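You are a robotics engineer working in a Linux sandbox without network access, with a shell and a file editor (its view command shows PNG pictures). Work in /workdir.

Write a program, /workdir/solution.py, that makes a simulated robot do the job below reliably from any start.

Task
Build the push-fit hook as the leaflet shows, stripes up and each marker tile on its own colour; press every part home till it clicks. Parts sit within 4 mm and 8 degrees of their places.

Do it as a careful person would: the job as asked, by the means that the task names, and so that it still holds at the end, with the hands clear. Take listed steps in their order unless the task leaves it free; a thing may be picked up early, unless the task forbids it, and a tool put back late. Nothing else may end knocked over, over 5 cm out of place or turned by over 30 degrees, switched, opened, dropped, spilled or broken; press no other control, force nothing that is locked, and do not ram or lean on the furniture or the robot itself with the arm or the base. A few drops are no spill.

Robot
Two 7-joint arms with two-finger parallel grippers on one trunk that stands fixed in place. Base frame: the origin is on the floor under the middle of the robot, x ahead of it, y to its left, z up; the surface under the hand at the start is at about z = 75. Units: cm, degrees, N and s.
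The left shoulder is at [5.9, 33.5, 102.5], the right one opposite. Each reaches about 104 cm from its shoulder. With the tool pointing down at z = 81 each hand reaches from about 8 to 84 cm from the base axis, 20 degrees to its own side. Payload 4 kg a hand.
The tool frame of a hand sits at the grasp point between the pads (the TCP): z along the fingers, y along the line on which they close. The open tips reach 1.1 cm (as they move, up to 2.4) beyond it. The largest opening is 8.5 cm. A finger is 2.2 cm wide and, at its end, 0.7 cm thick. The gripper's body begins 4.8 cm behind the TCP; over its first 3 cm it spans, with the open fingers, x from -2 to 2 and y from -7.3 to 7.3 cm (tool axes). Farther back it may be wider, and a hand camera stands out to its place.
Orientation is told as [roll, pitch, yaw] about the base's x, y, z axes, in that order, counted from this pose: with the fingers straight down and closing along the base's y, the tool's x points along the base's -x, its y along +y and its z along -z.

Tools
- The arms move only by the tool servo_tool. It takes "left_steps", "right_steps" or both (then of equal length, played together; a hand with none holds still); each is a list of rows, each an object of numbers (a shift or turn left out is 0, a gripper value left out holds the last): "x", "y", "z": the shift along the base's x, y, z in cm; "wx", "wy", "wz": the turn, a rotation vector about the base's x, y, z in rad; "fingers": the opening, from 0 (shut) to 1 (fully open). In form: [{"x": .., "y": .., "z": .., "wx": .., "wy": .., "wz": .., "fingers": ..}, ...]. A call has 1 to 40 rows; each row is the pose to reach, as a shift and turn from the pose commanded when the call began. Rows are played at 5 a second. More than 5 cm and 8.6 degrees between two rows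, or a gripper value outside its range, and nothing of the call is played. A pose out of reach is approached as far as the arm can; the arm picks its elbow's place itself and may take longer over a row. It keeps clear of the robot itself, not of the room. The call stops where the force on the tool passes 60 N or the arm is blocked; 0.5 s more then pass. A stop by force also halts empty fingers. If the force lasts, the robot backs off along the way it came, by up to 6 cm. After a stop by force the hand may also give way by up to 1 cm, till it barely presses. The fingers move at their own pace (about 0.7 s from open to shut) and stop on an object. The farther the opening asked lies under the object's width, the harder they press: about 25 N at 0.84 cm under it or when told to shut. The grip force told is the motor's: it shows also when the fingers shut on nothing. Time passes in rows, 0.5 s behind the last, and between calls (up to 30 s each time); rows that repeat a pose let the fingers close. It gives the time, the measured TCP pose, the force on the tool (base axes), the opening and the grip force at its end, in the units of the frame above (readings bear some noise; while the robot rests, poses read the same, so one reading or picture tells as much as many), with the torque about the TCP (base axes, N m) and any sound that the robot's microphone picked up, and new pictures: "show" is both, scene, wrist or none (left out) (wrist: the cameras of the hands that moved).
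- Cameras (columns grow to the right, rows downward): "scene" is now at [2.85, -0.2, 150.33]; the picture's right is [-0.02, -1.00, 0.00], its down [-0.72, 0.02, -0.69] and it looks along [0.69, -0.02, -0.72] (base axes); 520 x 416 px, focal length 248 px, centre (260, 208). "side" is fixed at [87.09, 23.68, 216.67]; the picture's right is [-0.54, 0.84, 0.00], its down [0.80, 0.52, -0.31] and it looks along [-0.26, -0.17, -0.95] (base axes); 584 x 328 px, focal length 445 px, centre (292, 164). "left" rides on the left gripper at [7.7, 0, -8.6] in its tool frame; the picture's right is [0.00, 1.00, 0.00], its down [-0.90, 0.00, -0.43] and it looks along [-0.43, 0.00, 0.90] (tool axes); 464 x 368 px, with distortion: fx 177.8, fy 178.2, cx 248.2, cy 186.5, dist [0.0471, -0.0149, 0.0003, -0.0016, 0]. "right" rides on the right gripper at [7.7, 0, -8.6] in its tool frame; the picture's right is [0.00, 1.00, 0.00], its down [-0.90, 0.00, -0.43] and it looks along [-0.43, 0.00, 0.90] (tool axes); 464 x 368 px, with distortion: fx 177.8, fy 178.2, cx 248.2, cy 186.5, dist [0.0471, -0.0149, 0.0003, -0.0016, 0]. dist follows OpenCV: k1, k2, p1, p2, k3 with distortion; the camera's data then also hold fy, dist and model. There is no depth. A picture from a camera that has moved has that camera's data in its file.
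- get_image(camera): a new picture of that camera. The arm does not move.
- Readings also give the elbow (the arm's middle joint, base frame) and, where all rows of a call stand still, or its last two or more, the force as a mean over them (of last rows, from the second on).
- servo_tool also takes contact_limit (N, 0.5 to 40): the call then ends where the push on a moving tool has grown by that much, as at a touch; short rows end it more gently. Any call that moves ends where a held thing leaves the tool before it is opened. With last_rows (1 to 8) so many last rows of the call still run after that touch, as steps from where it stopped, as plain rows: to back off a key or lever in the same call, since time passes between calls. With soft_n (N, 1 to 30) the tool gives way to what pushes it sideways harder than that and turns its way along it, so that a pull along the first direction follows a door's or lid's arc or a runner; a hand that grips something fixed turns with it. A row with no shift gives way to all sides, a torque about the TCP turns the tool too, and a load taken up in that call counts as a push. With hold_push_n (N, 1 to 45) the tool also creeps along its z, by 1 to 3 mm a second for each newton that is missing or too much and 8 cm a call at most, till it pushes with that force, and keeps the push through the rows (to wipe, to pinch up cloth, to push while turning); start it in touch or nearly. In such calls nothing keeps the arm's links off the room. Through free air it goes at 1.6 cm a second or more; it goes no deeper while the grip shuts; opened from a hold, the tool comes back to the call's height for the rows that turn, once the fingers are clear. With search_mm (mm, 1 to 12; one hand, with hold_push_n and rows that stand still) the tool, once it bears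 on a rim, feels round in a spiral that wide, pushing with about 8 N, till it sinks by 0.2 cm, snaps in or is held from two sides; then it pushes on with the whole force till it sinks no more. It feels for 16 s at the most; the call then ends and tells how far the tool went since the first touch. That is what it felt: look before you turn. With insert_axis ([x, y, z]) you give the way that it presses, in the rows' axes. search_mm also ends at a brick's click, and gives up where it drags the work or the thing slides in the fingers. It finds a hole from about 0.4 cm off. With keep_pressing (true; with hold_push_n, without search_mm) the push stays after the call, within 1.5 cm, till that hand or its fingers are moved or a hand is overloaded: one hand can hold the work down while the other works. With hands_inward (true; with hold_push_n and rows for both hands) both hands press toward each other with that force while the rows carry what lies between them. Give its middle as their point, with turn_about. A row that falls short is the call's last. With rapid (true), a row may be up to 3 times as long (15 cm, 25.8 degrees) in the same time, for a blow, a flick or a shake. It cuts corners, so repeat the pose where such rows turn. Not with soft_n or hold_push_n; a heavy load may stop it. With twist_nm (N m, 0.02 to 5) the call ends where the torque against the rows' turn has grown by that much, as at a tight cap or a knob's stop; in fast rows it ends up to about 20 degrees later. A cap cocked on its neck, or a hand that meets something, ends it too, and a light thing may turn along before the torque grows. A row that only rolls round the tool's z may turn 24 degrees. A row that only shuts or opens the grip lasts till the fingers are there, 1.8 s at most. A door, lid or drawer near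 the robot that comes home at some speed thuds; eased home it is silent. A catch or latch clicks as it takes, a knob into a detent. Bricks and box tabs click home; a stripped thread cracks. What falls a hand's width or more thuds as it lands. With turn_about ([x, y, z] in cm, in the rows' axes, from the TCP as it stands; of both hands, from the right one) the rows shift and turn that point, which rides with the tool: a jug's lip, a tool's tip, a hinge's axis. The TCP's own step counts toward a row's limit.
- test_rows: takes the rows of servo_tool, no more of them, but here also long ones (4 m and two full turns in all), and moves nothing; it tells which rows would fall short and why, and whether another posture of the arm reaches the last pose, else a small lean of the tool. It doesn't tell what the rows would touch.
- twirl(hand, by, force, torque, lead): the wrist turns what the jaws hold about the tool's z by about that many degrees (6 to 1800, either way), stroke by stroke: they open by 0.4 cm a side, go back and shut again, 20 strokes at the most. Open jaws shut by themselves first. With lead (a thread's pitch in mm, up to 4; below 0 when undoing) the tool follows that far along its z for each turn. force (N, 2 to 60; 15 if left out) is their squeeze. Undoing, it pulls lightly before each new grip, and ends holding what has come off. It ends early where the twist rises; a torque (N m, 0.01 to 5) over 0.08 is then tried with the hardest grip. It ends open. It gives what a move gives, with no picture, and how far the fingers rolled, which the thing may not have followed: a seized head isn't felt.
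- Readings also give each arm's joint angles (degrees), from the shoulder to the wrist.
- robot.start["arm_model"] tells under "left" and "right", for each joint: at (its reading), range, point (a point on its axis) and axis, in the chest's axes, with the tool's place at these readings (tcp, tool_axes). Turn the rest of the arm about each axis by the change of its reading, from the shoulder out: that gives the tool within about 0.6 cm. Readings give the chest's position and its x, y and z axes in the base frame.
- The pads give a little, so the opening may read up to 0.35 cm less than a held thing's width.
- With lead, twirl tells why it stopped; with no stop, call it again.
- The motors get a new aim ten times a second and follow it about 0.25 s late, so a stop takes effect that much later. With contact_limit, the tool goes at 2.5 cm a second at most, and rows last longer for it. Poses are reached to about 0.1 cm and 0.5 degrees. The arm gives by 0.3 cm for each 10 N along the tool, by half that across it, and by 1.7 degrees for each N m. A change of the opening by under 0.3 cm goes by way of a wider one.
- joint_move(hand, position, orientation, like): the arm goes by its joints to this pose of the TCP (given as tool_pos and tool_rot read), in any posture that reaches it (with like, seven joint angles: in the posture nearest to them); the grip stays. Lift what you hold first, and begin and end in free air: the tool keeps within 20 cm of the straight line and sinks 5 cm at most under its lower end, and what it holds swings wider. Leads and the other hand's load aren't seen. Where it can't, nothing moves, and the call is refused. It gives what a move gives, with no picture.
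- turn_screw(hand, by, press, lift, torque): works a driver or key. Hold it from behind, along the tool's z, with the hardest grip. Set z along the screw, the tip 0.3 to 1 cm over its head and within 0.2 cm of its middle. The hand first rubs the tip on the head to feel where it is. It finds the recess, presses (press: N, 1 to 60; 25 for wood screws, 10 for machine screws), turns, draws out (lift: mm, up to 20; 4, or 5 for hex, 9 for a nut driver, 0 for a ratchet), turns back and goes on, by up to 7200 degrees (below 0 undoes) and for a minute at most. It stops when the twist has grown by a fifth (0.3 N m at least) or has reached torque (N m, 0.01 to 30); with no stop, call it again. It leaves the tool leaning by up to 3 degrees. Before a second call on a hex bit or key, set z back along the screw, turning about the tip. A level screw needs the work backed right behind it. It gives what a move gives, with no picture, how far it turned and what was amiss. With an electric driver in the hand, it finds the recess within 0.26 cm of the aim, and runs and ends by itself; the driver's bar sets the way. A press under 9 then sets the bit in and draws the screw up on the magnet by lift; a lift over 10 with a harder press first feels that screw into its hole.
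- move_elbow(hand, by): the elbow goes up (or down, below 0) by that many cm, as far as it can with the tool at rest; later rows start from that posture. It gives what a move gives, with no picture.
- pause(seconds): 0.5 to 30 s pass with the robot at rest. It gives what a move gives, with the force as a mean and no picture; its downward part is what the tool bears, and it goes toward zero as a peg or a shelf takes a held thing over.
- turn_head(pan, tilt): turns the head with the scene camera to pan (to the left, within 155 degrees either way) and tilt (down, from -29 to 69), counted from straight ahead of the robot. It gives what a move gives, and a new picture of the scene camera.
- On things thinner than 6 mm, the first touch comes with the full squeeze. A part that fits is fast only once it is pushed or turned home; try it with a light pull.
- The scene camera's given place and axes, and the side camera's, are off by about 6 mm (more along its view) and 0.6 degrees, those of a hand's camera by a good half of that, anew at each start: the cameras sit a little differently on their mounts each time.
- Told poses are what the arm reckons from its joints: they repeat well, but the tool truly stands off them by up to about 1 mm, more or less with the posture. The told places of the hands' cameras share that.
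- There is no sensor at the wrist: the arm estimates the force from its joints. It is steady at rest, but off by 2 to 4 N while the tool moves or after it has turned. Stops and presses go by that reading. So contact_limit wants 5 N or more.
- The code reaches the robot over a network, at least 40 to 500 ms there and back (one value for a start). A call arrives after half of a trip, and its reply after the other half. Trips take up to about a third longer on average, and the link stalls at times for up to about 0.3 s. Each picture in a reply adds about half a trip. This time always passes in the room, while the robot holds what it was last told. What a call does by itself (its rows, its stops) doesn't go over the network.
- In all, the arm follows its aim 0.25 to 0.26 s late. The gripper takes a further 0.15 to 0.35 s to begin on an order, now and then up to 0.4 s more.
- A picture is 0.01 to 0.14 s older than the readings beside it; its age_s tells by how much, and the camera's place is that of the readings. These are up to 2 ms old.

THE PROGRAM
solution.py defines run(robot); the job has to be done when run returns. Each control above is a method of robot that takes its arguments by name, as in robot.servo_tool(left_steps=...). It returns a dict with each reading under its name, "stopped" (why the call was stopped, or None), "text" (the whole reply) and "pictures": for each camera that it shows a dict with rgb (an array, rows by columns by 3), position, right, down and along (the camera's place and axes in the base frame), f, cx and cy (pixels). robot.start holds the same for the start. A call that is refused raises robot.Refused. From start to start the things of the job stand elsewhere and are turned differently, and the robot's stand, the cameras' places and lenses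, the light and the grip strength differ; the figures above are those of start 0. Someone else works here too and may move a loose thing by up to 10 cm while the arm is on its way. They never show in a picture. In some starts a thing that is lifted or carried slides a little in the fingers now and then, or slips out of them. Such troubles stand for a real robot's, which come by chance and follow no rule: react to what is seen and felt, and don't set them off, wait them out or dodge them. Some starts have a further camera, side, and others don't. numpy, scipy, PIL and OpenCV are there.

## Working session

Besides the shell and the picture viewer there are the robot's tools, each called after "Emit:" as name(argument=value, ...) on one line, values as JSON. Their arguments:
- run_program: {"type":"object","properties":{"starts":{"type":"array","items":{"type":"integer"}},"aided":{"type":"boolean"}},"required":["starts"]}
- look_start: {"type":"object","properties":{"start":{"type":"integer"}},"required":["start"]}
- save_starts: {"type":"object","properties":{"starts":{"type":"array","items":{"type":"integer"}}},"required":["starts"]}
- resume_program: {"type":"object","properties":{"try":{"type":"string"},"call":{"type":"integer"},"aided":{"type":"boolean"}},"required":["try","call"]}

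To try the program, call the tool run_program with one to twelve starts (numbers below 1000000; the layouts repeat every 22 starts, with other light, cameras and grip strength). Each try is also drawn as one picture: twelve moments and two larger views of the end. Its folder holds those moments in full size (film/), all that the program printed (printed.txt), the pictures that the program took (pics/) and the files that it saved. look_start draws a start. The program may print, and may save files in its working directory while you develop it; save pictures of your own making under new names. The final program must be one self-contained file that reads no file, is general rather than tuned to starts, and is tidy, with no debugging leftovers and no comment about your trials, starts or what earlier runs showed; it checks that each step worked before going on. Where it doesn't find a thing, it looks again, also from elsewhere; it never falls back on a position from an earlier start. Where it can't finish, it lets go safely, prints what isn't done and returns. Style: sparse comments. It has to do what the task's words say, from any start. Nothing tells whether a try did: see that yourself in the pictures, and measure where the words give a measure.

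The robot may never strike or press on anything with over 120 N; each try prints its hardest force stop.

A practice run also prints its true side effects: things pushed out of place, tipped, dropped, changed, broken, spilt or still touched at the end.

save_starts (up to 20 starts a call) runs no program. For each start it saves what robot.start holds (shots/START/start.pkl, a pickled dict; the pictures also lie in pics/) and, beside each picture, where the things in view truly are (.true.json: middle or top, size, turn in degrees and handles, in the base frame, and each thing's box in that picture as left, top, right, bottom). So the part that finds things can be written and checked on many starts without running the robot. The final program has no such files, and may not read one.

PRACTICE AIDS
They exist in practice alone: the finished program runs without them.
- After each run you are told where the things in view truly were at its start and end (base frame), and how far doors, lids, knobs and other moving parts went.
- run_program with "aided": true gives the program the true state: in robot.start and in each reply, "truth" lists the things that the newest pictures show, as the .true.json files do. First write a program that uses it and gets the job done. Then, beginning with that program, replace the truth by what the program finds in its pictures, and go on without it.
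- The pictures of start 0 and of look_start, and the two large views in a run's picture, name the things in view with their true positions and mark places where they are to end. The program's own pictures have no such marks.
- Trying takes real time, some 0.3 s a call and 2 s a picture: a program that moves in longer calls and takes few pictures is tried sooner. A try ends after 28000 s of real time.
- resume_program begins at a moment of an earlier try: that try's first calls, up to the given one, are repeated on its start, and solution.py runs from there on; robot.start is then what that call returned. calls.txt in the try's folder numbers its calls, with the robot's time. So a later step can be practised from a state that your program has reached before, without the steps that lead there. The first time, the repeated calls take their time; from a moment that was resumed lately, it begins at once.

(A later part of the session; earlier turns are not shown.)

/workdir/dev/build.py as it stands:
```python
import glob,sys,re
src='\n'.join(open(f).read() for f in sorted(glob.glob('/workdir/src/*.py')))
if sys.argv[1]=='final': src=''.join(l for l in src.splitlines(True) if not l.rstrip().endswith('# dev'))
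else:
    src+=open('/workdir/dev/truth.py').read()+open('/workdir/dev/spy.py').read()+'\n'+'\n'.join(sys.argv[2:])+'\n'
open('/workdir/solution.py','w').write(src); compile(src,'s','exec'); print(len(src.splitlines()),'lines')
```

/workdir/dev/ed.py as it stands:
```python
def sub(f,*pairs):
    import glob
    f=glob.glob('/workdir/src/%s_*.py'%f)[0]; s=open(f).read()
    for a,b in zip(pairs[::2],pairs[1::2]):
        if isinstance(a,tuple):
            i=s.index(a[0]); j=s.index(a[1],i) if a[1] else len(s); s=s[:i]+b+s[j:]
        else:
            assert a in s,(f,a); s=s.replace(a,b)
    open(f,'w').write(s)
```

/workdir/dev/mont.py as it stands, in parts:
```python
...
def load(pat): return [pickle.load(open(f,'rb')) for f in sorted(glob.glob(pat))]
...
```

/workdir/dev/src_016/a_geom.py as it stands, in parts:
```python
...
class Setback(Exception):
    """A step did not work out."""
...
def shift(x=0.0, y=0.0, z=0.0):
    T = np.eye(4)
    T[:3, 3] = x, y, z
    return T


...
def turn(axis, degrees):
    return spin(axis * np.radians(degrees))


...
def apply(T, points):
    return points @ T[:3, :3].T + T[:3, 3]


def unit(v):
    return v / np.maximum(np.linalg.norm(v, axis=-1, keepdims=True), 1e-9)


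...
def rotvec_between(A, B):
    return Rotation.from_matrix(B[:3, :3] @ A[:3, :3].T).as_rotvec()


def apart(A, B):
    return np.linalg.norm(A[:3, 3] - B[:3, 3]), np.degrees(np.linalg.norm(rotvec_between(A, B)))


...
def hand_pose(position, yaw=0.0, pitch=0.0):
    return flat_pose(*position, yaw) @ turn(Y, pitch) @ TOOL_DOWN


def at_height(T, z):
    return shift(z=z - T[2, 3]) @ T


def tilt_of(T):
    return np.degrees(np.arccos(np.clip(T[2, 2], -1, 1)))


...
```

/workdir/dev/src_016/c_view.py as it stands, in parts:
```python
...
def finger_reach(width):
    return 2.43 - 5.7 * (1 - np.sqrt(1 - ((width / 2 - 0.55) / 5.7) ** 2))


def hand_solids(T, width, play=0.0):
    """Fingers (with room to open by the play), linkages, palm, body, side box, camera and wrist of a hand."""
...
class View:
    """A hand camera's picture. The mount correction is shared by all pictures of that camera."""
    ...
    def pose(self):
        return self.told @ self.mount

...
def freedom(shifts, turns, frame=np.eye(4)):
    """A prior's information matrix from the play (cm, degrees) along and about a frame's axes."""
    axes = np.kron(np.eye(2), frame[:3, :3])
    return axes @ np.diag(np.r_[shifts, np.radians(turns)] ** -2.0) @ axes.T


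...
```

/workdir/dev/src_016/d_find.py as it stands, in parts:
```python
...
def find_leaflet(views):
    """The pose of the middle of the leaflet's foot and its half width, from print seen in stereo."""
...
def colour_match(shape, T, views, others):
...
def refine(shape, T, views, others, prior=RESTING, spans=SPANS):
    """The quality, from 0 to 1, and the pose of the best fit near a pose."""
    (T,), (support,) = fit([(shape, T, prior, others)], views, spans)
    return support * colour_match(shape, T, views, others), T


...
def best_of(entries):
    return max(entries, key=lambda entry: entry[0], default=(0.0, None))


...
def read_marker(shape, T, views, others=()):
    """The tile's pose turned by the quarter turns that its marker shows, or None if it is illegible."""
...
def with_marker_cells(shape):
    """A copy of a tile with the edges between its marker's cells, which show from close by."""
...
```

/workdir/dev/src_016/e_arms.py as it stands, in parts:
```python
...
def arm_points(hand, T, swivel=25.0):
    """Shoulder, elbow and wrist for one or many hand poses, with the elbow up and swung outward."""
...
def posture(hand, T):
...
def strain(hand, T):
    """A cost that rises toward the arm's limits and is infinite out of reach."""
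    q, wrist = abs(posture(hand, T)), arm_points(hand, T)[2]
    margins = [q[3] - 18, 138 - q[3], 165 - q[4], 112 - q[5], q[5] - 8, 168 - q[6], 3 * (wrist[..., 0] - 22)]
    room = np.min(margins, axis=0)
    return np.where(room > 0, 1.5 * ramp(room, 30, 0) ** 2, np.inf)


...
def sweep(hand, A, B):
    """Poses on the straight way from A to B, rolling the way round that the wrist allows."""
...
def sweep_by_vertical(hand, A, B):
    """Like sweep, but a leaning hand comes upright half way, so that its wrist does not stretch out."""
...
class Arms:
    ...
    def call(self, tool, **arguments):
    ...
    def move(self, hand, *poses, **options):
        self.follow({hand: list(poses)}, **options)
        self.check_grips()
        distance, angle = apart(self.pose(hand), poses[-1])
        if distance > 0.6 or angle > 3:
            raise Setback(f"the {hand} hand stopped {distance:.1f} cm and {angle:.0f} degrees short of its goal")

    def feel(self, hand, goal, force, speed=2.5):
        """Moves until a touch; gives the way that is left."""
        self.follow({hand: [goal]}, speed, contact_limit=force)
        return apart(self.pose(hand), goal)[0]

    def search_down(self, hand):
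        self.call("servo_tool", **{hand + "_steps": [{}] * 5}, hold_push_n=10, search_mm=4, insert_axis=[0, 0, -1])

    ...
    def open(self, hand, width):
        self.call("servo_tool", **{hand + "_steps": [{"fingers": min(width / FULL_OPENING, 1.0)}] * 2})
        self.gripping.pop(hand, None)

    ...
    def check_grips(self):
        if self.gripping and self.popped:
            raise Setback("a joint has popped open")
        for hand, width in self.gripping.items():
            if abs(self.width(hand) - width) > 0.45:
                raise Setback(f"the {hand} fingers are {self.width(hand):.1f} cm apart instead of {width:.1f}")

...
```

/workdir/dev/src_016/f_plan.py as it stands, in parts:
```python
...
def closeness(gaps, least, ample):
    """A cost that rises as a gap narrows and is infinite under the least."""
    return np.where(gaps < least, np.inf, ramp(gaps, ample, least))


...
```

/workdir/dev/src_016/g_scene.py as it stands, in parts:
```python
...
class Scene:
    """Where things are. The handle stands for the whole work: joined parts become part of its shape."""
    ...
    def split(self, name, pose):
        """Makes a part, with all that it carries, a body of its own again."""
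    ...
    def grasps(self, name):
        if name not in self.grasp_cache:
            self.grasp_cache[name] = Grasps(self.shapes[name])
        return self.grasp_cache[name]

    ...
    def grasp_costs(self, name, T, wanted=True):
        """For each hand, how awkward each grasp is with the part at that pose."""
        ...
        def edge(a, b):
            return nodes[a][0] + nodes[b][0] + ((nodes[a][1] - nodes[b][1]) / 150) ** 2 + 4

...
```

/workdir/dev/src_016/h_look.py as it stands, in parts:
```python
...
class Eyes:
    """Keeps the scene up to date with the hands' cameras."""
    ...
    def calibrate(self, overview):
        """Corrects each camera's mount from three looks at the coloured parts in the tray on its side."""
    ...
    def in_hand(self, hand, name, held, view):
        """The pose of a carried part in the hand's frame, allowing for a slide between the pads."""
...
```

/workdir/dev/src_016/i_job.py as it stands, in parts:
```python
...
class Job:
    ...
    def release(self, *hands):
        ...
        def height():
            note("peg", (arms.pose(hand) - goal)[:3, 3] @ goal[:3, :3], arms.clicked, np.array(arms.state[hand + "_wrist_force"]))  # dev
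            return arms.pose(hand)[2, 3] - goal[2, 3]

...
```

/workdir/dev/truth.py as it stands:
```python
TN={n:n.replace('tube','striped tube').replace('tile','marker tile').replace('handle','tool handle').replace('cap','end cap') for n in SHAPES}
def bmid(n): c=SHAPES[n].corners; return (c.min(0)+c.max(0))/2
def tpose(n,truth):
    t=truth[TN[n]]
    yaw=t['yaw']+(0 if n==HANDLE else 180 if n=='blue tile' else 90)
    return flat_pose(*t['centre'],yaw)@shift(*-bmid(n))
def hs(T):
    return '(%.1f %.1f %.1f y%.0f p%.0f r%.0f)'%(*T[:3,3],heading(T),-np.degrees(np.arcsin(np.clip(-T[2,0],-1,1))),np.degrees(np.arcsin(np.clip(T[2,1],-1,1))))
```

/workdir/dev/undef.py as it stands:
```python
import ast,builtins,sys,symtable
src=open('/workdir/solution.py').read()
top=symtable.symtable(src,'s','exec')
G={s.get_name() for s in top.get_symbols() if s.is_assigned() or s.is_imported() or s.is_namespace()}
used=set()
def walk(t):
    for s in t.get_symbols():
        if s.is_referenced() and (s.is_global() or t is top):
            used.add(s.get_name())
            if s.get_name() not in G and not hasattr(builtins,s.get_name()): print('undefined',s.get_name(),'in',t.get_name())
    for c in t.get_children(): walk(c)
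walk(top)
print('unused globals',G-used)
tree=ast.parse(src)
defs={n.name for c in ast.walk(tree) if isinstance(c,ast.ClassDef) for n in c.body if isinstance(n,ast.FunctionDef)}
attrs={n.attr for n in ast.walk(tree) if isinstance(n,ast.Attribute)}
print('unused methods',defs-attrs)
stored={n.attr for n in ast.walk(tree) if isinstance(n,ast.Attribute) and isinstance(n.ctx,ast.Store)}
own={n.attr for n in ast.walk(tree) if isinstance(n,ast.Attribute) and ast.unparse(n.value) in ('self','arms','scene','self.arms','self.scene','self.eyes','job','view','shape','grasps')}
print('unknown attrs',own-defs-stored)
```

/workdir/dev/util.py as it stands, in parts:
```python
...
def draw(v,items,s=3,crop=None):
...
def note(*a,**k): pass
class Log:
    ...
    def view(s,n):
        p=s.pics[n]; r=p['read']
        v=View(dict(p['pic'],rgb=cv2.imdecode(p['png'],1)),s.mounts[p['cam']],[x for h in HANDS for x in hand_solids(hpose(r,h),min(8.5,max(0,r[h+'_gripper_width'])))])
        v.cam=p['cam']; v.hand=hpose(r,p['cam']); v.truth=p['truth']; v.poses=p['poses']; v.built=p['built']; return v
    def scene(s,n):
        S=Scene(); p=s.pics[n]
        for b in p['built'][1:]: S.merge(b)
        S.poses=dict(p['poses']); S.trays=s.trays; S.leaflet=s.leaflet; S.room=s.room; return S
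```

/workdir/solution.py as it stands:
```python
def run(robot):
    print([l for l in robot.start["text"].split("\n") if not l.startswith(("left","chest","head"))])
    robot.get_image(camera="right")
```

```bash
cd /workdir && python dev/build.py final; cat >> dev/util.py <<'E'
def fview(run,name,mounts,width):
    import json
    j=json.load(open('/workdir/runs/%s/pics/%s.json'%(run,name))); j['rgb']=cv2.imread('/workdir/runs/%s/pics/%s.png'%(run,name))[...,::-1]
    return j
E
cat > /tmp/t.py <<'E'
import sys; sys.path.insert(0,'/workdir/dev')
from util import *
l=Log('017_start101')
v0=[l.view(n) for n in l.pics if l.pics[n]['cam']=='right'][0]; C=inv(v0.hand)@v0.told
ims=[]
for nm,name in (('626_right','green tile'),('748_right','green tile'),('600_right','blue tile')):
    j=fview('016_start101',nm,0,0); v=View(j,l.mounts['right'],[]); at=v.told@inv(C); v.hands=hand_solids(at,2.79)
    T=at@shift(z=finger_reach(2.8)-0.45)@TOOL_DOWN
    T=read_marker(SHAPES[name],T,[v]); shape=with_marker_cells(SHAPES[name]); held=inv(at)@T
    prior=freedom((0.5,0.3,0.5),(0.3,1.2,0.3),at); print(nm,at[:3,3],T[:3,3])
    for s in np.arange(0,2.2,.35):
        q,F=refine(shape,shift(z=-s)@T,[v],(),prior,SPANS[2:]); print(' ',round(s,2),round(q,3),(inv(at)@F)[:3,3]-held[:3,3],round(colour_match(shape,F,[v],()),3))
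        if nm[0:3]=='626' and s<1.1: ims.append(draw(v,[(shape,F,())],8,(T[:3,3],220)))
cv2.imwrite('/workdir/tmp/a.png',np.hstack(ims)[...,::-1])
E
OMP_NUM_THREADS=1 python /tmp/t.py; grep -h "in hand.*tile" runs/01[357]*/out.txt | awk '{print}' | cut -c1-130 | head -70
```

```text
1881 lines
[49 104s] in hand green tile [0.63 0.66] [-0.05 -0.1   0.09] 0.13 ERR [-0.1   0.   -0.05] y-0.2 t0/1
[467 914s] in hand red tile [0.87 0.9 ] [-0.06  0.14  0.04] -0.34 ERR [-0.13 -0.05  0.09] y-0.1 t0/1
[529 1026s] in hand blue tile [0.7  0.73] [-0.08 -0.09  0.06] -0.32 ERR [-0.14 -0.05 -0.07] y0.8 t0/0
[554 1064s] in hand green tile [0.71 0.74] [-0.01 -0.09  0.11] 0.01 ERR [-0.08  0.01 -0.05] y0.5 t0/1
[578 1104s] in hand red tile [0.81 0.84] [-0.13  0.08  0.01] -0.20 ERR [-0.13 -0.06 -0.01] y0.3 t0/0
[45 108s] in hand red tile [0.89 0.92] [-0.17  0.01  0.13] -0.29 ERR [ 0.06  0.01 -0.08] y-0.2 t0/1
[447 937s] in hand blue tile [0.65 0.68] [-0.08 -0.03  0.08] 0.17 ERR [ 0.09  0.07 -0.1 ] y0.3 t0/1
[471 980s] in hand green tile [0.74 0.77] [0.01 0.03 0.07] -0.14 ERR [ 0.06  0.03 -0.06] y-0.2 t0/0
[494 1024s] in hand red tile [0.83 0.86] [-0.27 -0.04  0.05] 0.25 ERR [ 0.05  0.05 -0.1 ] y-0.6 t0/1
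[44 84s] in hand blue tile [0.63 0.66] [-0.05  0.02  0.15] -0.19 ERR [ 0.11  0.07 -0.05] y-0.0 t0/0
[63 114s] in hand red tile [0.89 0.92] [0.03 0.03 0.1 ] -0.04 ERR [ 0.08  0.06 -0.1 ] y-0.2 t0/0
[585 1161s] in hand blue tile [0.7  0.73] [ 0.06 -0.02  0.11] -0.21 ERR [-0.07  0.09 -0.01] y0.2 t0/0
[609 1201s] in hand green tile [0.67 0.7 ] [-0.27 -0.06  0.11] 0.06 ERR [ 0.04  0.25 -0.1 ] y-0.2 t0/1
[635 1244s] in hand red tile [0.89 0.92] [ 0.1  -0.03  0.07] -0.03 ERR [ 0.02  0.01 -0.03] y0.2 t0/1
[50 114s] in hand blue tile [0.65 0.68] [-0.12  0.09  0.11] 0.14 ERR [ 0.18  0.2  -0.21] y-0.0 t0/0
[72 144s] in hand red tile [0.83 0.86] [-0.15  0.06  0.15] -0.04 ERR [ 0.08  0.28 -0.13] y0.0 t0/1
[463 840s] in hand blue tile [0.75 0.78] [-0.11  0.11  0.23] -0.22 ERR [ 0.19  0.11 -0.07] y-0.4 t0/0
[489 880s] in hand green tile [0.78 0.81] [-0.06  0.05  0.03] -0.10 ERR [ 0.02 -0.1  -0.14] y0.4 t0/1
[515 918s] in hand red tile [0.8  0.83] [-0.08 -0.01  0.17] -0.13 ERR [ 0.04  0.18 -0.14] y0.1 t0/1
[52 114s] in hand green tile [0.65 0.68] [-0.01  0.    0.05] 0.09 ERR [ 0.    0.09 -0.04] y0.2 t0/0
[444 906s] in hand blue tile [0.7  0.73] [-0.04 -0.01  0.16] -0.05 ERR [-0.07  0.15 -0.13] y0.5 t0/0
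[467 943s] in hand green tile [0.72 0.75] [-0.15 -0.08  0.44] 0.57 ERR [-0.08  0.09 -0.08] y0.1 t1/3
[492 992s] in hand red tile [0.85 0.88] [-0.06 -0.06  0.12] 0.09 ERR [-0.11  0.13 -0.12] y0.4 t0/1
[50 101s] in hand red tile [0.85 0.88] [-0.07  0.05  0.08] -0.21 ERR [ 0.16  0.04 -0.09] y0.1 t0/0
[514 926s] in hand blue tile [0.71 0.74] [-0.04  0.02  0.09] -0.08 ERR [ 0.04 -0.05 -0.13] y0.5 t0/1
[539 966s] in hand green tile [0.65 0.68] [-0.15  0.05  0.11] -0.14 ERR [ 0.13  0.14 -0.12] y0.1 t0/0
[564 1006s] in hand red tile [0.76 0.79] [-0.03  0.04  0.15] -0.06 ERR [ 0.06 -0.01 -0.1 ] y0.2 t0/0
[45 107s] in hand green tile [0.69 0.72] [-0.   -0.01 -0.02] -0.06 ERR [ 0.03 -0.04 -0.05] y0.3 t0/0
[66 145s] in hand red tile [0.85 0.88] [-0.09 -0.13  0.02] 0.05 ERR [-0.05  0.02 -0.04] y0.2 t0/0
[507 1104s] in hand blue tile [0.74 0.77] [-0.14  0.09  0.16] -0.36 ERR [-0.08 -0.1  -0.03] y-0.8 t0/3
[531 1148s] in hand green tile [0.71 0.74] [0.05 0.09 0.03] -0.33 ERR [0.03 0.06 0.01] y-0.1 t0/1
[556 1194s] in hand red tile [0.86 0.89] [ 0.06  0.07 -0.  ] -0.02 ERR [-0.04  0.01  0.04] y0.1 t0/0
[48 96s] in hand blue tile [0.7  0.73] [0.06 0.02 0.03] -0.29 ERR [ 0.08  0.02 -0.01] y0.2 t0/1
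[67 127s] in hand red tile [0.84 0.87] [0.05 0.03 0.08] 0.08 ERR [ 0.07  0.07 -0.05] y0.3 t0/1
[469 879s] in hand blue tile [0.76 0.79] [-0.01 -0.   -0.16] 0.24 ERR [-0.02  0.01  0.07] y0.2 t0/1
[494 922s] in hand green tile [0.69 0.72] [-0.04 -0.05  0.12] -0.46 ERR [ 0.04  0.14 -0.02] y-0.1 t1/0
[521 966s] in hand red tile [0.85 0.88] [-0.17 -0.08  0.14] -0.02 ERR [ 0.02  0.09 -0.03] y-0.1 t0/0
[728 1448s] in hand blue tile [0.76 0.79] [-0.09  0.05  0.11] -0.43 ERR [ 0.1  -0.15 -0.08] y0.1 t0/1
[809 1606s] in hand green tile [0.45 0.48] [-0.09 -0.    0.04] 0.00 ERR [-0.06  0.07  0.  ] y53.3 t90/90
[828 1646s] in hand green tile [0.84 0.87] [-0.02  0.06  0.15] 0.17 ERR [ 0.1   0.06 -0.08] y90.5 t0/0
[847 1680s] in hand green tile [0.72 0.75] [-0.02  0.06  0.08] -0.05 ERR [ 0.05 -0.01 -0.06] y-0.3 t0/0
[865 1710s] in hand green tile [0.76 0.79] [0.01 0.06 0.07] 0.06 ERR [ 0.07  0.06 -0.06] y0.1 t0/1
[939 1850s] in hand red tile [0.74 0.77] [-0.24  0.01 -0.  ] 0.01 ERR [-0.01  0.04 -0.16] y-151.4 t90/90
[959 1886s] in hand red tile [0.86 0.89] [-0.12 -0.02  0.08] 0.07 ERR [ 0.06  0.04 -0.17] y-89.3 t0/1
[981 1925s] in hand red tile [0.84 0.87] [-0.06  0.05  0.12] -0.06 ERR [ 0.03 -0.07 -0.07] y-0.2 t0/0
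[999 1954s] in hand red tile [0.8  0.83] [-0.03  0.05  0.05] -0.41 ERR [ 0.01  0.02 -0.09] y-0.1 t1/1
[874 1695s] in hand blue tile [0.73 0.76] [-0.02 -0.04  0.11] 0.02 ERR [ 0.04  0.04 -0.05] y-0.2 t0/1
[901 1745s] in hand green tile [0.66 0.69] [-0.17 -0.04  0.12] -0.15 ERR [-0.   0.1 -0.1] y-0.2 t0/1
[925 1784s] in hand red tile [0.83 0.86] [-0.03 -0.06  0.12] -0.11 ERR [ 0.07  0.12 -0.12] y0.0 t0/0
[40 83s] in hand blue tile [0.77 0.8 ] [ 0.04 -0.03  0.07] 0.10 ERR [ 0.03 -0.02  0.07] y0.4 t0/0
[792 1711s] in hand blue tile [0.7  0.73] [-0.11 -0.03 -0.03] -0.29 ERR [0.16 0.03 0.04] y0.2 t0/1
[818 1760s] in hand green tile [0.79 0.82] [-0.18  0.1   0.07] -0.19 ERR [-0.12  0.15 -0.12] y-89.9 t0/0
[837 1794s] in hand green tile [0.69 0.72] [-0.04  0.05  0.07] -0.02 ERR [-0.01  0.15 -0.04] y0.0 t0/1
[858 1834s] in hand green tile [0.74 0.77] [ 0.01 -0.02  0.  ] 0.07 ERR [ 0.06 -0.02 -0.01] y-0.4 t0/1
[53 104s] in hand green tile [0.58 0.61] [-0.17 -0.03  0.12] -0.18 ERR [ 0.06 -0.14 -0.12] y0.1 t0/0
[135 249s] in hand red tile [0.82 0.85] [-0.04  0.07  0.17] -0.01 ERR [-0.08 -0.11 -0.13] y-0.0 t0/0
[1112 2259s] in hand blue tile [0.8  0.83] [-0.21  0.02  0.16] 0.32 ERR [-0.03  0.03 -0.19] y89.7 t0/0
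[1133 2294s] in hand blue tile [0.67 0.7 ] [-0.08  0.03  0.15] -0.04 ERR [-0.03 -0.19 -0.11] y0.0 t0/1
[1151 2323s] in hand blue tile [0.64 0.67] [-0.09 -0.02  0.13] 0.07 ERR [ 0.05 -0.19 -0.14] y0.3 t0/1
[1173 2359s] in hand green tile [0.67 0.7 ] [-0.08 -0.01  0.03] 0.06 ERR [ 0.01 -0.07 -0.12] y0.4 t0/0
[1198 2405s] in hand red tile [0.82 0.85] [ 0.02 -0.    0.17] -0.07 ERR [-0.11  0.07 -0.15] y-0.2 t0/1
[756 1510s] in hand blue tile [0.82 0.85] [-0.23 -0.08  0.23] -0.04 ERR [-0.11 -0.2  -0.08] y-0.2 t0/0
[837 1670s] in hand green tile [0.67 0.7 ] [-0.16  0.03  0.12] 0.36 ERR [-0.03 -0.1  -0.11] y79.2 t90/90
[917 1815s] in hand green tile [0.72 0.75] [-0.07  0.07  0.14] -0.40 ERR [-0.06 -0.1  -0.06] y-0.0 t1/0
[1008 2008s] in hand red tile [0.72 0.75] [ 0.03 -0.05  0.13] 0.07 ERR [-0.01 -0.08  0.03] y-5.9 t90/90
[1029 2049s] in hand red tile [0.73 0.76] [-0.07 -0.09  0.14] 0.05 ERR [ 0.04 -0.13  0.01] y-90.1 t0/0
[1050 2085s] in hand red tile [0.89 0.92] [-0.07 -0.06  0.11] -0.42 ERR [-0.09 -0.14 -0.09] y0.0 t1/1
[1068 2115s] in hand red tile [0.84 0.87] [-0.01  0.04  0.13] -0.03 ERR [-0.14 -0.07 -0.04] y-0.1 t0/0
[423 873s] in hand blue tile [0.77 0.8 ] [-0.09  0.11  0.38] 0.27 ERR [ 0.13 -0.28 -0.01] y-0.0 t0/1
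[447 915s] in hand green tile [0.7  0.73] [-0.01  0.06 -0.1 ] 0.68 ERR [0.1  0.02 0.1 ] y0.4 t1/0Traceback (most recent call last):
  File "/tmp/t.py", line 9, in <module>
    T=read_marker(SHAPES[name],T,[v]); shape=with_marker_cells(SHAPES[name]); held=inv(at)@T
                                                                                   ~~~~~~~^~
ValueError: matmul: Input operand 1 does not have enough dimensions (has 0, gufunc core with signature (n?,k),(k,m?)->(n?,m?) requires 1)
```

View /workdir/tmp/a.png

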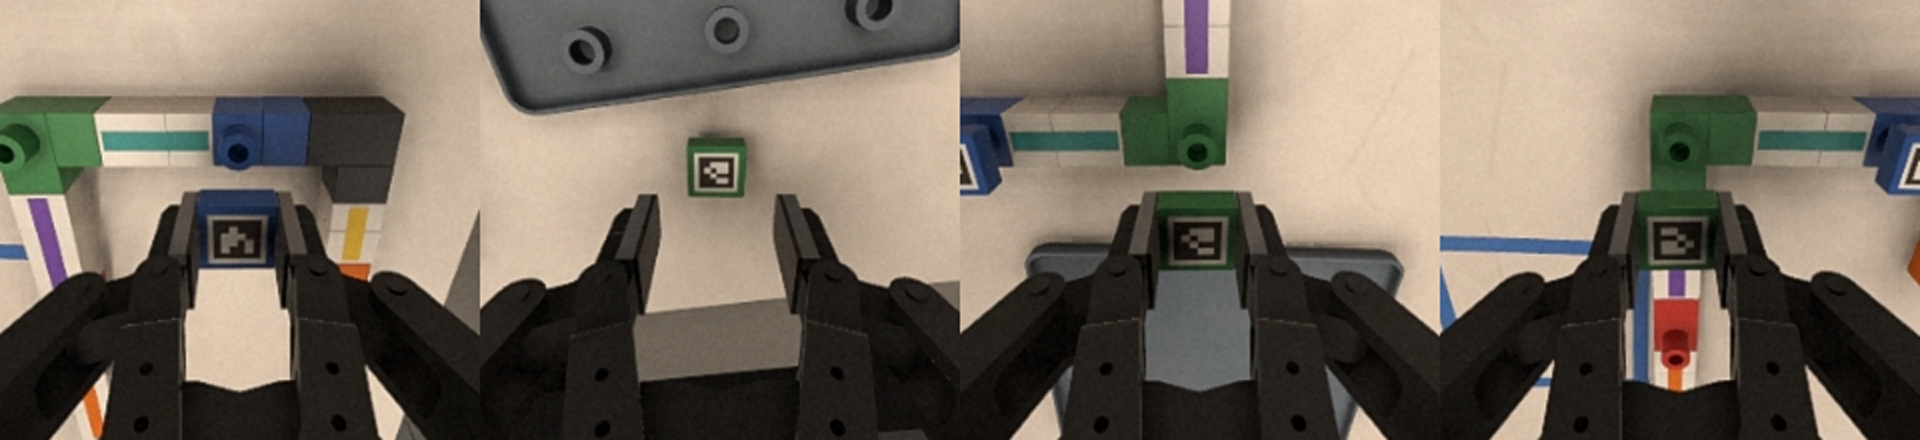

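```bash
cd /workdir && cat > /tmp/t.py <<'E'
import sys; sys.path.insert(0,'/workdir/dev')
from util import *
l=Log('017_start101')
v0=[l.view(n) for n in l.pics if l.pics[n]['cam']=='right'][0]; C=inv(v0.hand)@v0.told
ims=[]
for nm,name in (('626_right','green tile'),('748_right','green tile'),('600_right','blue tile')):
    j=fview('016_start101',nm,0,0); v=View(j,l.mounts['right'],[]); at=v.told@inv(C); v.hands=hand_solids(at,2.79)
    T=at@shift(z=finger_reach(2.8)-1.05)@TOOL_DOWN
    shape=with_marker_cells(SHAPES[name]); prior=freedom((0.5,0.3,0.5),(0.3,1.2,0.3),at)
    T=max((T@turn(Z,90*k) for k in range(4)),key=lambda T:refine(shape,T,[v],(),prior,SPANS[2:])[0]); held=inv(at)@T
    print(nm,at[:3,3],T[:3,3])
    for s in np.arange(0,2.2,.35):
        q,F=refine(shape,shift(z=-s)@T,[v],(),prior,SPANS[2:]); print(' ',round(s,2),round(q,3),(inv(at)@F)[:3,3]-held[:3,3],round(colour_match(shape,F,[v],()),3))
        if nm[0:3]=='626' and s<1.1: ims.append(draw(v,[(shape,F,())],8,(T[:3,3],220)))
cv2.imwrite('/workdir/tmp/a.png',np.hstack(ims)[...,::-1])
E
OMP_NUM_THREADS=1 python /tmp/t.py; grep "calibrated\|in hand" runs/017_start101/out.txt | cut -c1-130
```

```text
626_right [ 59.8  -14.35  84.34] [ 59.8  -14.35  83.02]
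  0.0 0.458 [-0.09 -0.05  0.1 ] 0.667
  0.35 0.325 [ 0.25 -0.05  0.03] 0.561
  0.7 0.203 [ 0.49 -0.05  0.07] 0.46
  1.05 0.163 [ 0.48 -0.02  0.43] 0.409
  1.4 0.12 [0.08 0.08 1.27] 0.421
  1.75 0.121 [-0.22  0.03  1.98] 0.443
  2.1 0.089 [-0.21 -0.05  2.25] 0.484
748_right [ 59.74 -11.98  84.26] [ 59.74 -11.99  82.94]
  0.0 0.529 [-0.04 -0.06  0.07] 0.766
  0.35 0.413 [ 0.25 -0.05  0.04] 0.732
  0.7 0.318 [ 0.21 -0.05  0.41] 0.726
  1.05 0.177 [0.01 0.03 0.95] 0.717
  1.4 0.192 [0.04 0.07 1.35] 0.726
  1.75 0.218 [-0.21  0.14  1.99] 0.765
  2.1 0.158 [-0.14  0.04  2.11] 0.755
600_right [ 49.25 -12.35  84.29] [ 49.25 -12.36  82.98]
  0.0 0.65 [-0.33 -0.07  0.17] 0.733
  0.35 0.275 [ 0.09 -0.06  0.27] 0.575
  0.7 0.15 [ 0.26 -0.06  0.34] 0.426
  1.05 0.103 [ 0.36 -0.01  0.68] 0.31
  1.4 0.079 [-0.01  0.07  1.44] 0.288
  1.75 0.076 [-0.2  -0.02  2.01] 0.294
  2.1 0.082 [-0.14 -0.02  2.2 ] 0.365
[25 42s] calibrated left [0.84 0.81 0.82 0.81 0.8 ] [-0.17  0.13 -0.44]
[25 42s] calibrated right [0.84 0.83 0.77] [-0.08  0.05 -0.83]
[48 113s] in hand handle [0.87 0.9 ] [-0.21  0.09  0.15] -0.40 ERR [ 0.11  0.03 -0.09] y-0.2 t1/0
[61 142s] in hand orange tube [0.61 0.64] [-0.17  0.12  0.19] -0.59 ERR [ 0.16 -0.07 -0.18] y-0.2 t1/90
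[97 212s] in hand red tee [0.54 0.57] [-0.15  0.07 -0.02] 0.58 ERR [ 0.13 -0.18  0.03] y-0.5 t1/90
[133 289s] in hand purple tube [0.18 0.54] [0.08 0.13 1.61] 2.68 ERR [ 0.15 -0.13 -0.12] y0.2 t3/93
[168 357s] in hand green elbow [0.66 0.69] [0.03 0.07 0.1 ] 0.38 ERR [ 0.04 -0.12 -0.1 ] y0.5 t1/90
[204 436s] in hand teal tube [0.45 0.48] [-0.05  0.11  0.1 ] 0.19 ERR [-0.05 -0.03 -0.15] y-0.0 t0/91
[239 502s] in hand blue tee [0.54 0.57] [0.04 0.09 0.07] 0.61 ERR [ 0.07 -0.16 -0.08] y0.1 t1/90
[274 576s] in hand black elbow [0.77 0.8 ] [-0.1   0.07  0.12] -0.19 ERR [ 0.1  -0.22 -0.05] y0.2 t0/90
[309 651s] in hand yellow tube [0.54 0.58] [-0.02 -0.09  0.23] -2.85 ERR [ 0.06  0.13 -0.15] y-0.4 t3/88
[345 723s] in hand orange tip [0.55 0.58] [-0.13 -0.1   0.11] 1.97 ERR [ 0.11  0.12 -0.03] y-0.1 t2/90
[382 797s] in hand grey cap [0.4  0.43] [-0.05 -0.08  0.06] 1.26 ERR [ 0.01  0.01 -0.12] y0.2 t1/92
[423 873s] in hand blue tile [0.77 0.8 ] [-0.09  0.11  0.38] 0.27 ERR [ 0.13 -0.28 -0.01] y-0.0 t0/1
[447 915s] in hand green tile [0.7  0.73] [-0.01  0.06 -0.1 ] 0.68 ERR [0.1  0.02 0.1 ] y0.4 t1/0
[472 964s] in hand red tile [0.83 0.86] [-0.03 -0.12  0.04] -0.29 ERR [ 0.14  0.13 -0.07] y0.1 t0/2
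```

View /workdir/tmp/a.png

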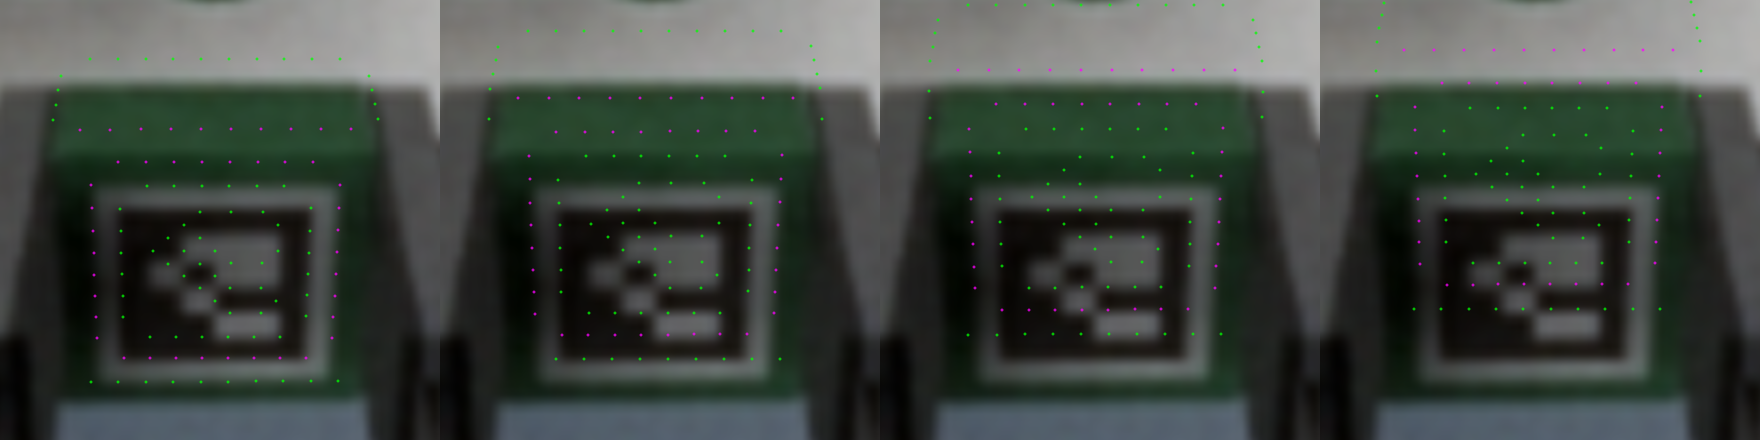

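```bash
cd /workdir && cat >> dev/util.py <<'E'
class Final:
    """Pictures of a final-build run, with its calibration redone."""
    def __init__(s,run,ref):
        import os
        l=Log(ref); s.run=run; s.C={}
        for h in HANDS:
            v=[l.view(n) for n in list(l.pics)[:2] if l.pics[n]['cam']==h][0]; s.C[h]=inv(v.hand)@v.told
        s.names=[os.path.basename(p)[:-4] for p in sorted(glob.glob('/workdir/runs/%s/pics/*.png'%run)) if '/000' not in p]
        s.mounts={h:np.eye(4) for h in HANDS}
        V=[s.view(n) for n in s.names[:14]]
        for a,b in zip(V[::2],V[1::2]): a.hands=b.hands=a.hands+b.hands
        s.scene=Scene(); E=Eyes(s,s.scene); E.tour=lambda st:V[8:]; s.scene.leaflet=find_leaflet(V[:8]); E.calibrate(V[:8]); s.eyes=E
    def view(s,n,width=8.5):
        h=n.split('_')[1]; v=View(fview(s.run,n,0,0),s.mounts[h],[]); v.hand=v.told@inv(s.C[h]); v.hands=hand_solids(v.hand,width); return v
E
cat > /tmp/t.py <<'E'
import sys; sys.path.insert(0,'/workdir/dev')
from util import *
F=Final('016_start101','017_start101'); l=Log('017_start101')
for m in (F.mounts,l.mounts): print([(m[h][:3,3],np.degrees(rotvec_between(np.eye(4),m[h]))) for h in HANDS])
ims=[]
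for nm,name in (('626_right','green tile'),('748_right','green tile'),('600_right','blue tile')):
    v=F.view(nm,2.79); at=v.hand
    T=at@shift(z=finger_reach(2.8)-1.05)@TOOL_DOWN
    shape=with_marker_cells(SHAPES[name]); prior=freedom((0.5,0.3,0.5),(0.3,1.2,0.3),at)
    T=max((T@turn(Z,90*k) for k in range(4)),key=lambda T:refine(shape,T,[v],(),prior,SPANS[2:])[0]); held=inv(at)@T
    print(nm,at[:3,3],T[:3,3])
    for s in np.arange(-.7,1.5,.35):
        q,G=refine(shape,shift(z=-s)@T,[v],(),prior,SPANS[2:]); print(' ',round(s,2),round(q,3),(inv(at)@G)[:3,3]-held[:3,3],round(colour_match(shape,G,[v],()),3))
        if nm[0:3]=='626' and s<.5: ims.append(draw(v,[(shape,G,())],8,(T[:3,3],220)))
cv2.imwrite('/workdir/tmp/a.png',np.hstack(ims)[...,::-1])
E
OMP_NUM_THREADS=1 python /tmp/t.py
```

```text
[(array([-0.16,  0.08, -0.44]), array([0.28, 0.45, 0.15])), (array([-0.06, -0.01, -0.83]), array([0.03, 0.33, 0.1 ]))]
[(array([-0.17,  0.13, -0.44]), array([0.35, 0.46, 0.15])), (array([-0.08,  0.05, -0.83]), array([0.16, 0.35, 0.07]))]
626_right [ 59.8  -14.35  84.34] [ 59.8  -14.35  83.02]
  -0.7 0.352 [ 0.08 -0.04 -0.6 ] 0.707
  -0.35 0.656 [-0.27 -0.04  0.05] 0.76
  0.0 0.457 [-0.45 -0.03  0.37] 0.738
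  0.35 0.318 [ 0.26 -0.04  0.05] 0.56
  0.7 0.185 [ 0.41 -0.03  0.2 ] 0.463
  1.05 0.154 [ 0.54 -0.02  0.38] 0.406
  1.4 0.111 [0.08 0.09 1.26] 0.419
748_right [ 59.74 -11.98  84.26] [ 59.74 -11.99  82.94]
  -0.7 0.386 [ 0.07 -0.04 -0.59] 0.722
  -0.35 0.73 [-0.24 -0.04  0.02] 0.805
  0.0 0.727 [-0.25 -0.04  0.05] 0.803
  0.35 0.417 [ 0.25 -0.04  0.07] 0.733
  0.7 0.317 [ 0.25 -0.03  0.38] 0.732
  1.05 0.195 [ 0.03 -0.    0.88] 0.723
  1.4 0.211 [-0.06  0.1   1.48] 0.764
600_right [ 49.25 -12.35  84.29] [ 49.25 -12.36  82.98]
  -0.7 0.333 [ 0.52  0.02 -1.24] 0.692
  -0.35 0.646 [-0.28 -0.05  0.14] 0.732
  0.0 0.653 [-0.31 -0.05  0.18] 0.739
  0.35 0.267 [ 0.12 -0.04  0.26] 0.589
  0.7 0.215 [ 0.41 -0.05  0.01] 0.531
  1.05 0.129 [ 0.4  -0.04  0.34] 0.388
  1.4 0.082 [0.01 0.08 1.43] 0.294
```

View /workdir/tmp/a.png

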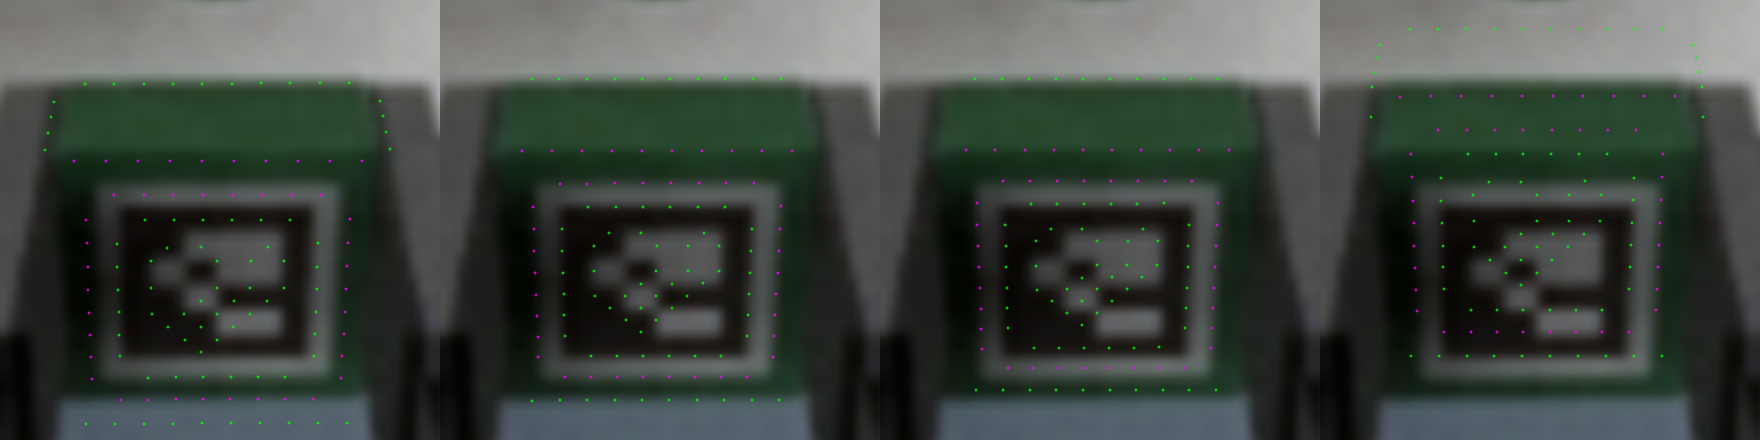

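```bash
cd /workdir && cat > /tmp/e.py <<'E'
import sys; sys.path.insert(0,'/workdir/dev')
from ed import sub
sub('h',('''        slides = [0 * Z] +''','''        if quality < FAIR_FIT:
            raise Setback(f"the {name} has turned'''),
'''        slides = [way * step for way in (at[:3, 2], -Z) for step in np.arange(0.35, 2.2, 0.35)]
        nudges = [way * step for way in at[:3, :3].T for step in (-0.3, 0.3)]
        T = at @ held
        for offsets in (slides, nudges):
            fits = [refine(shape, shift(*offset) @ T, [view], (), prior, SPANS[2:]) for offset in [0 * Z] + offsets]
            quality, T = best_of([(fits[0][0] + 0.03, fits[0][1])] + fits)
        note("in hand", name, np.array([fits[0][0], quality]), (inv(at) @ T)[:3, 3] - held[:3, 3], np.degrees(rotvec_between(held, inv(at) @ T))[1], check=(name, T))  # dev
''')
sub('i',('''            arms.feel(hand, shift(z=PEG - 0.8) @ goal, 6, 1.0)''','''
    def press_tile'''),
'''            arms.feel(hand, shift(z=0.35) @ goal, 6, 1.0)
            if height() > PEG / 2:
                arms.search_down(hand)
                note("search", arms.state["text"].split("\\n")[-2:])  # dev
            arms.check_grips()
            for stroke in (height() + 0.3, 0.3):
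                if not arms.clicked and height() < PEG / 2:
                    arms.feel(hand, shift(z=-stroke) @ arms.pose(hand), 15, 1.5)
            if arms.clicked or height() < 0.3:
                self.release(hand)
                return True
            arms.move(hand, at_height(arms.pose(hand), goal[2, 3] + PEG + 1), speed=5)
        raise Setback("the peg does not enter its hole")
''',
'''        path = sweep_by_vertical(hand, arms.pose(hand), target @ inv(held))
''','''        path = carry_path(hand, arms.pose(hand), target @ inv(held))
''',
'''        path = [shift(z=max(level - apply(T, body)[:, 2].min(), 2.0)) @ T for T in path]
        arms.move(hand, path[0], speed=8)
        arms.move(hand, *path[1:])
''','''        path = [within_reach(hand, shift(z=max(level - apply(T, body)[:, 2].min(), 2.0)) @ T) for T in path]
        arms.move(hand, shift(z=2.0) @ arms.pose(hand), path[0], speed=8)
        arms.move(hand, *path[1:])
''',
'''        arms, scene = self.arms, self.scene
        for hand, (name, held) in self.held.items():
''','''        arms, scene = self.arms, self.scene
        arms.call("pause", seconds=0.5)  # fingers that have lost their part take a moment to shut
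        for hand, (name, held) in self.held.items():
''')
sub('e',('''def sweep_by_vertical''','''

class Arms'''),'''def within_reach(hand, T):
    """The pose, drawn toward the shoulder if the arm would have to stretch out for it."""
    shoulder, _, wrist = arm_points(hand, T)
    excess = np.linalg.norm(wrist - shoulder) - (UPPER_ARM + FOREARM - 1.0)
    return shift(*max(excess, 0) * 1.2 * unit(shoulder[:2] - wrist[:2])) @ T


def carry_path(hand, A, B):
    """Like sweep, but within reach, and a leaning hand comes upright half way."""
    poses = sweep(hand, A, B)
    if max(tilt_of(T @ TOOL_DOWN) for T in (A, B)) > 20:
        options = np.array([within_reach(hand, hand_pose((A + B)[:3, 3] / 2, yaw)) for yaw in range(0, 360, 15)])
        costs = strain(hand, options) + [len(sweep(hand, A, T)) ** 2 + len(sweep(hand, T, B)) ** 2 for T in options]
        poses = sweep(hand, A, options[costs.argmin()]) + sweep(hand, options[costs.argmin()], B)[1:]
    return np.array([within_reach(hand, T) for T in poses])
''',
('''        self.move(hand, goal, opening=opening)


def within_reach''',None),'''        self.move(hand, goal, opening=opening)
''')
sub('g',('''        total, b = min((edge(0, b).min()''','''
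    def plan_drag'''),
'''        for b, h, k in cheapest_first(np.array([edge(0, b) + remaining[b] for b in range(1, len(poses))])):
            grasp, target = self.grasps(name).poses[k], poses[b + 1]
            if np.isfinite(strain(HANDS[h], carry_path(HANDS[h], poses[0] @ grasp, target @ grasp))).all():
                return HANDS[h], k, target
        return None
''',
'''        pairs = np.argwhere(np.isfinite(totals))
''','',
'''in pairs[np.argsort(totals[tuple(pairs.T)])]:''','''in cheapest_first(totals):''',
'''        return self.grasp_costs(name, T, lever < lever.min() + 5) + 0.3 * (lever - lever.min()), wrists
''','''        crossing = 2 * closeness(np.array([[T[1, 3] * SIDE[hand]] for hand in HANDS]), -36, -20)
        return self.grasp_costs(name, T, lever < lever.min() + 5) + 0.3 * (lever - lever.min()) + crossing, wrists
''')
sub('f','''class Grasps:''','''def cheapest_first(costs):
    """The indices of the finite costs, in rising order."""
    indices = np.argwhere(np.isfinite(costs))
    return indices[np.argsort(costs[tuple(indices.T)])]


class Grasps:''')
E
python /tmp/e.py && python dev/build.py final && python dev/undef.py && awk 'length>120{print FNR": "length": "$0}' solution.py
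cat > /tmp/t.py <<'E'
import sys,re; sys.path.insert(0,'/workdir/dev')
from util import *
n=bad=0; t0=time.time()
def P(s):
    v=[float(x) for x in re.findall(r'-?[\d.]+',s)]; T=shift(*v[:3]); T[:3,:3]=Rotation.from_euler('ZYX',v[3:],degrees=True).as_matrix(); return T@TOOL_DOWN
for f in sorted(glob.glob('/workdir/runs/01[3457]*/out.txt')):
    for l in open(f):
        m=re.search(r'carry (.*) (left|right) \((.*)\) \((.*)\)',l)
        if m:
            h=m[2]; A,B=P(m[3]),P(m[4]); p=carry_path(h,A,B); s=strain(h,p); n+=1
            if not np.isfinite(s).all(): bad+=1; print(f[14:25],l.strip()[:110],np.isinf(s).sum(),len(s),posture(h,p[s.argmax()]).round())
print(n,bad,time.time()-t0)
E
OMP_NUM_THREADS=1 python /tmp/t.py; grep -h "peg" runs/01[357]*/out.txt | uniq | grep False | sed 's/.*peg \[//; s/\].*//' | awk '{print -$3}' | sort -n | tr '\n' ' '
```

```text
1891 lines
unused globals {'run'}
unused methods {'__init__'}
unknown attrs set()
416 0 3.667184829711914
0.25 0.29 0.3 0.3 0.3 0.32 0.32 0.33 0.33 0.34 0.34 0.34 0.35 0.35 0.35 0.36 0.36 0.36 0.36 0.36 0.36 0.37 0.37 0.37 0.38 0.38 0.4 0.4 0.4 0.41 0.42 0.42 0.42 0.43 0.43 0.43 0.43 0.45 0.46 0.48 1.03 1.05 1.06 1.29 
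```

```bash
cd /workdir && cat dev/truth.py; cat > /tmp/t.py <<'E'
import sys,re; sys.path.insert(0,'/workdir/dev')
from util import *
class A:
    def pose(s,h): return s.T
rows=[]
for d in sorted(glob.glob('/workdir/runs/01[357]*')):
    run=d.split('/')[-1]; l=Log(run); txt=open(d+'/out.txt').read()
    for n,kind,(name,T) in l.fits:
        if kind!='in hand': continue
        m=re.search(r'\[%d \d+s\] in hand [a-z ]+\[.*?\] \[(.*?)\] (\S+)'%n,txt); off=np.array(m[1].split(),float)
        v=l.view(n); a=A(); a.T=v.hand; S=l.scene(n); S.marker_read[name]=name in TILES and read_marker(SHAPES[name],T,[v]) is not None and apart(read_marker(SHAPES[name],T,[v]),T)[1]<5
        held=inv(v.hand)@T; p=held[:3,3]-off; held=turn(Y,-float(m[2]))@held; held[:3,3]=p
        try: new=v.hand@Eyes(a,S).in_hand(v.cam,name,held,v)
        except Setback as e: print(run,n,e); continue
        c=v.truth[TN[name]]['centre']; e0,e1=(np.linalg.norm(apply(U,bmid(name))-c) for U in (T,new)); rows.append((e0,e1))
        if apart(T,new)[0]>0.12 or apart(T,new)[1]>2.5: print(run,n,name,round(e0,2),round(e1,2),np.round(apart(T,new),2),round(tilt_of(T)),round(tilt_of(new)),v.truth[TN[name]].get('tilt'))
r=np.array(rows); print(len(r),r.mean(0),np.percentile(r,95,axis=0),r.max(0))
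E
OMP_NUM_THREADS=1 python /tmp/t.py
```

```text
TN={n:n.replace('tube','striped tube').replace('tile','marker tile').replace('handle','tool handle').replace('cap','end cap') for n in SHAPES}
def bmid(n): c=SHAPES[n].corners; return (c.min(0)+c.max(0))/2
def tpose(n,truth):
    t=truth[TN[n]]
    yaw=t['yaw']+(0 if n==HANDLE else 180 if n=='blue tile' else 90)
    return flat_pose(*t['centre'],yaw)@shift(*-bmid(n))
def hs(T):
    return '(%.1f %.1f %.1f y%.0f p%.0f r%.0f)'%(*T[:3,3],heading(T),-np.degrees(np.arcsin(np.clip(-T[2,0],-1,1))),np.degrees(np.arcsin(np.clip(T[2,1],-1,1))))
013_start32 150 purple tube 0.12 0.15 [0.16 1.58] 1 1 90
015_start36 170 orange tube 2.08 2.09 [0.17 0.97] 1 1 91
015_start36 685 grey cap 0.1 0.13 [0.17 2.27] 1 3 90
015_start38 266 purple tube 0.25 0.27 [0.13 1.32] 180 179 90
015_start38 475 teal tube 0.21 0.28 [0.15 2.22] 180 178 90
015_start38 757 yellow tube 0.19 0.14 [0.13 0.67] 3 3 90
015_start41 878 black elbow 0.29 0.83 [0.56 1.84] 86 88 177
015_start41 1020 grey cap 0.16 0.12 [0.06 3.48] 1 3 90
017_start101 61 orange tube 0.25 0.26 [0.14 1.1 ] 1 1 90
017_start101 204 teal tube 0.16 0.2 [0.13 1.83] 0 2 91
017_start101 382 grey cap 0.12 0.28 [0.18 2.77] 1 4 92
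265 [0.15 0.16] [0.26 0.28] [2.08 2.09]
```

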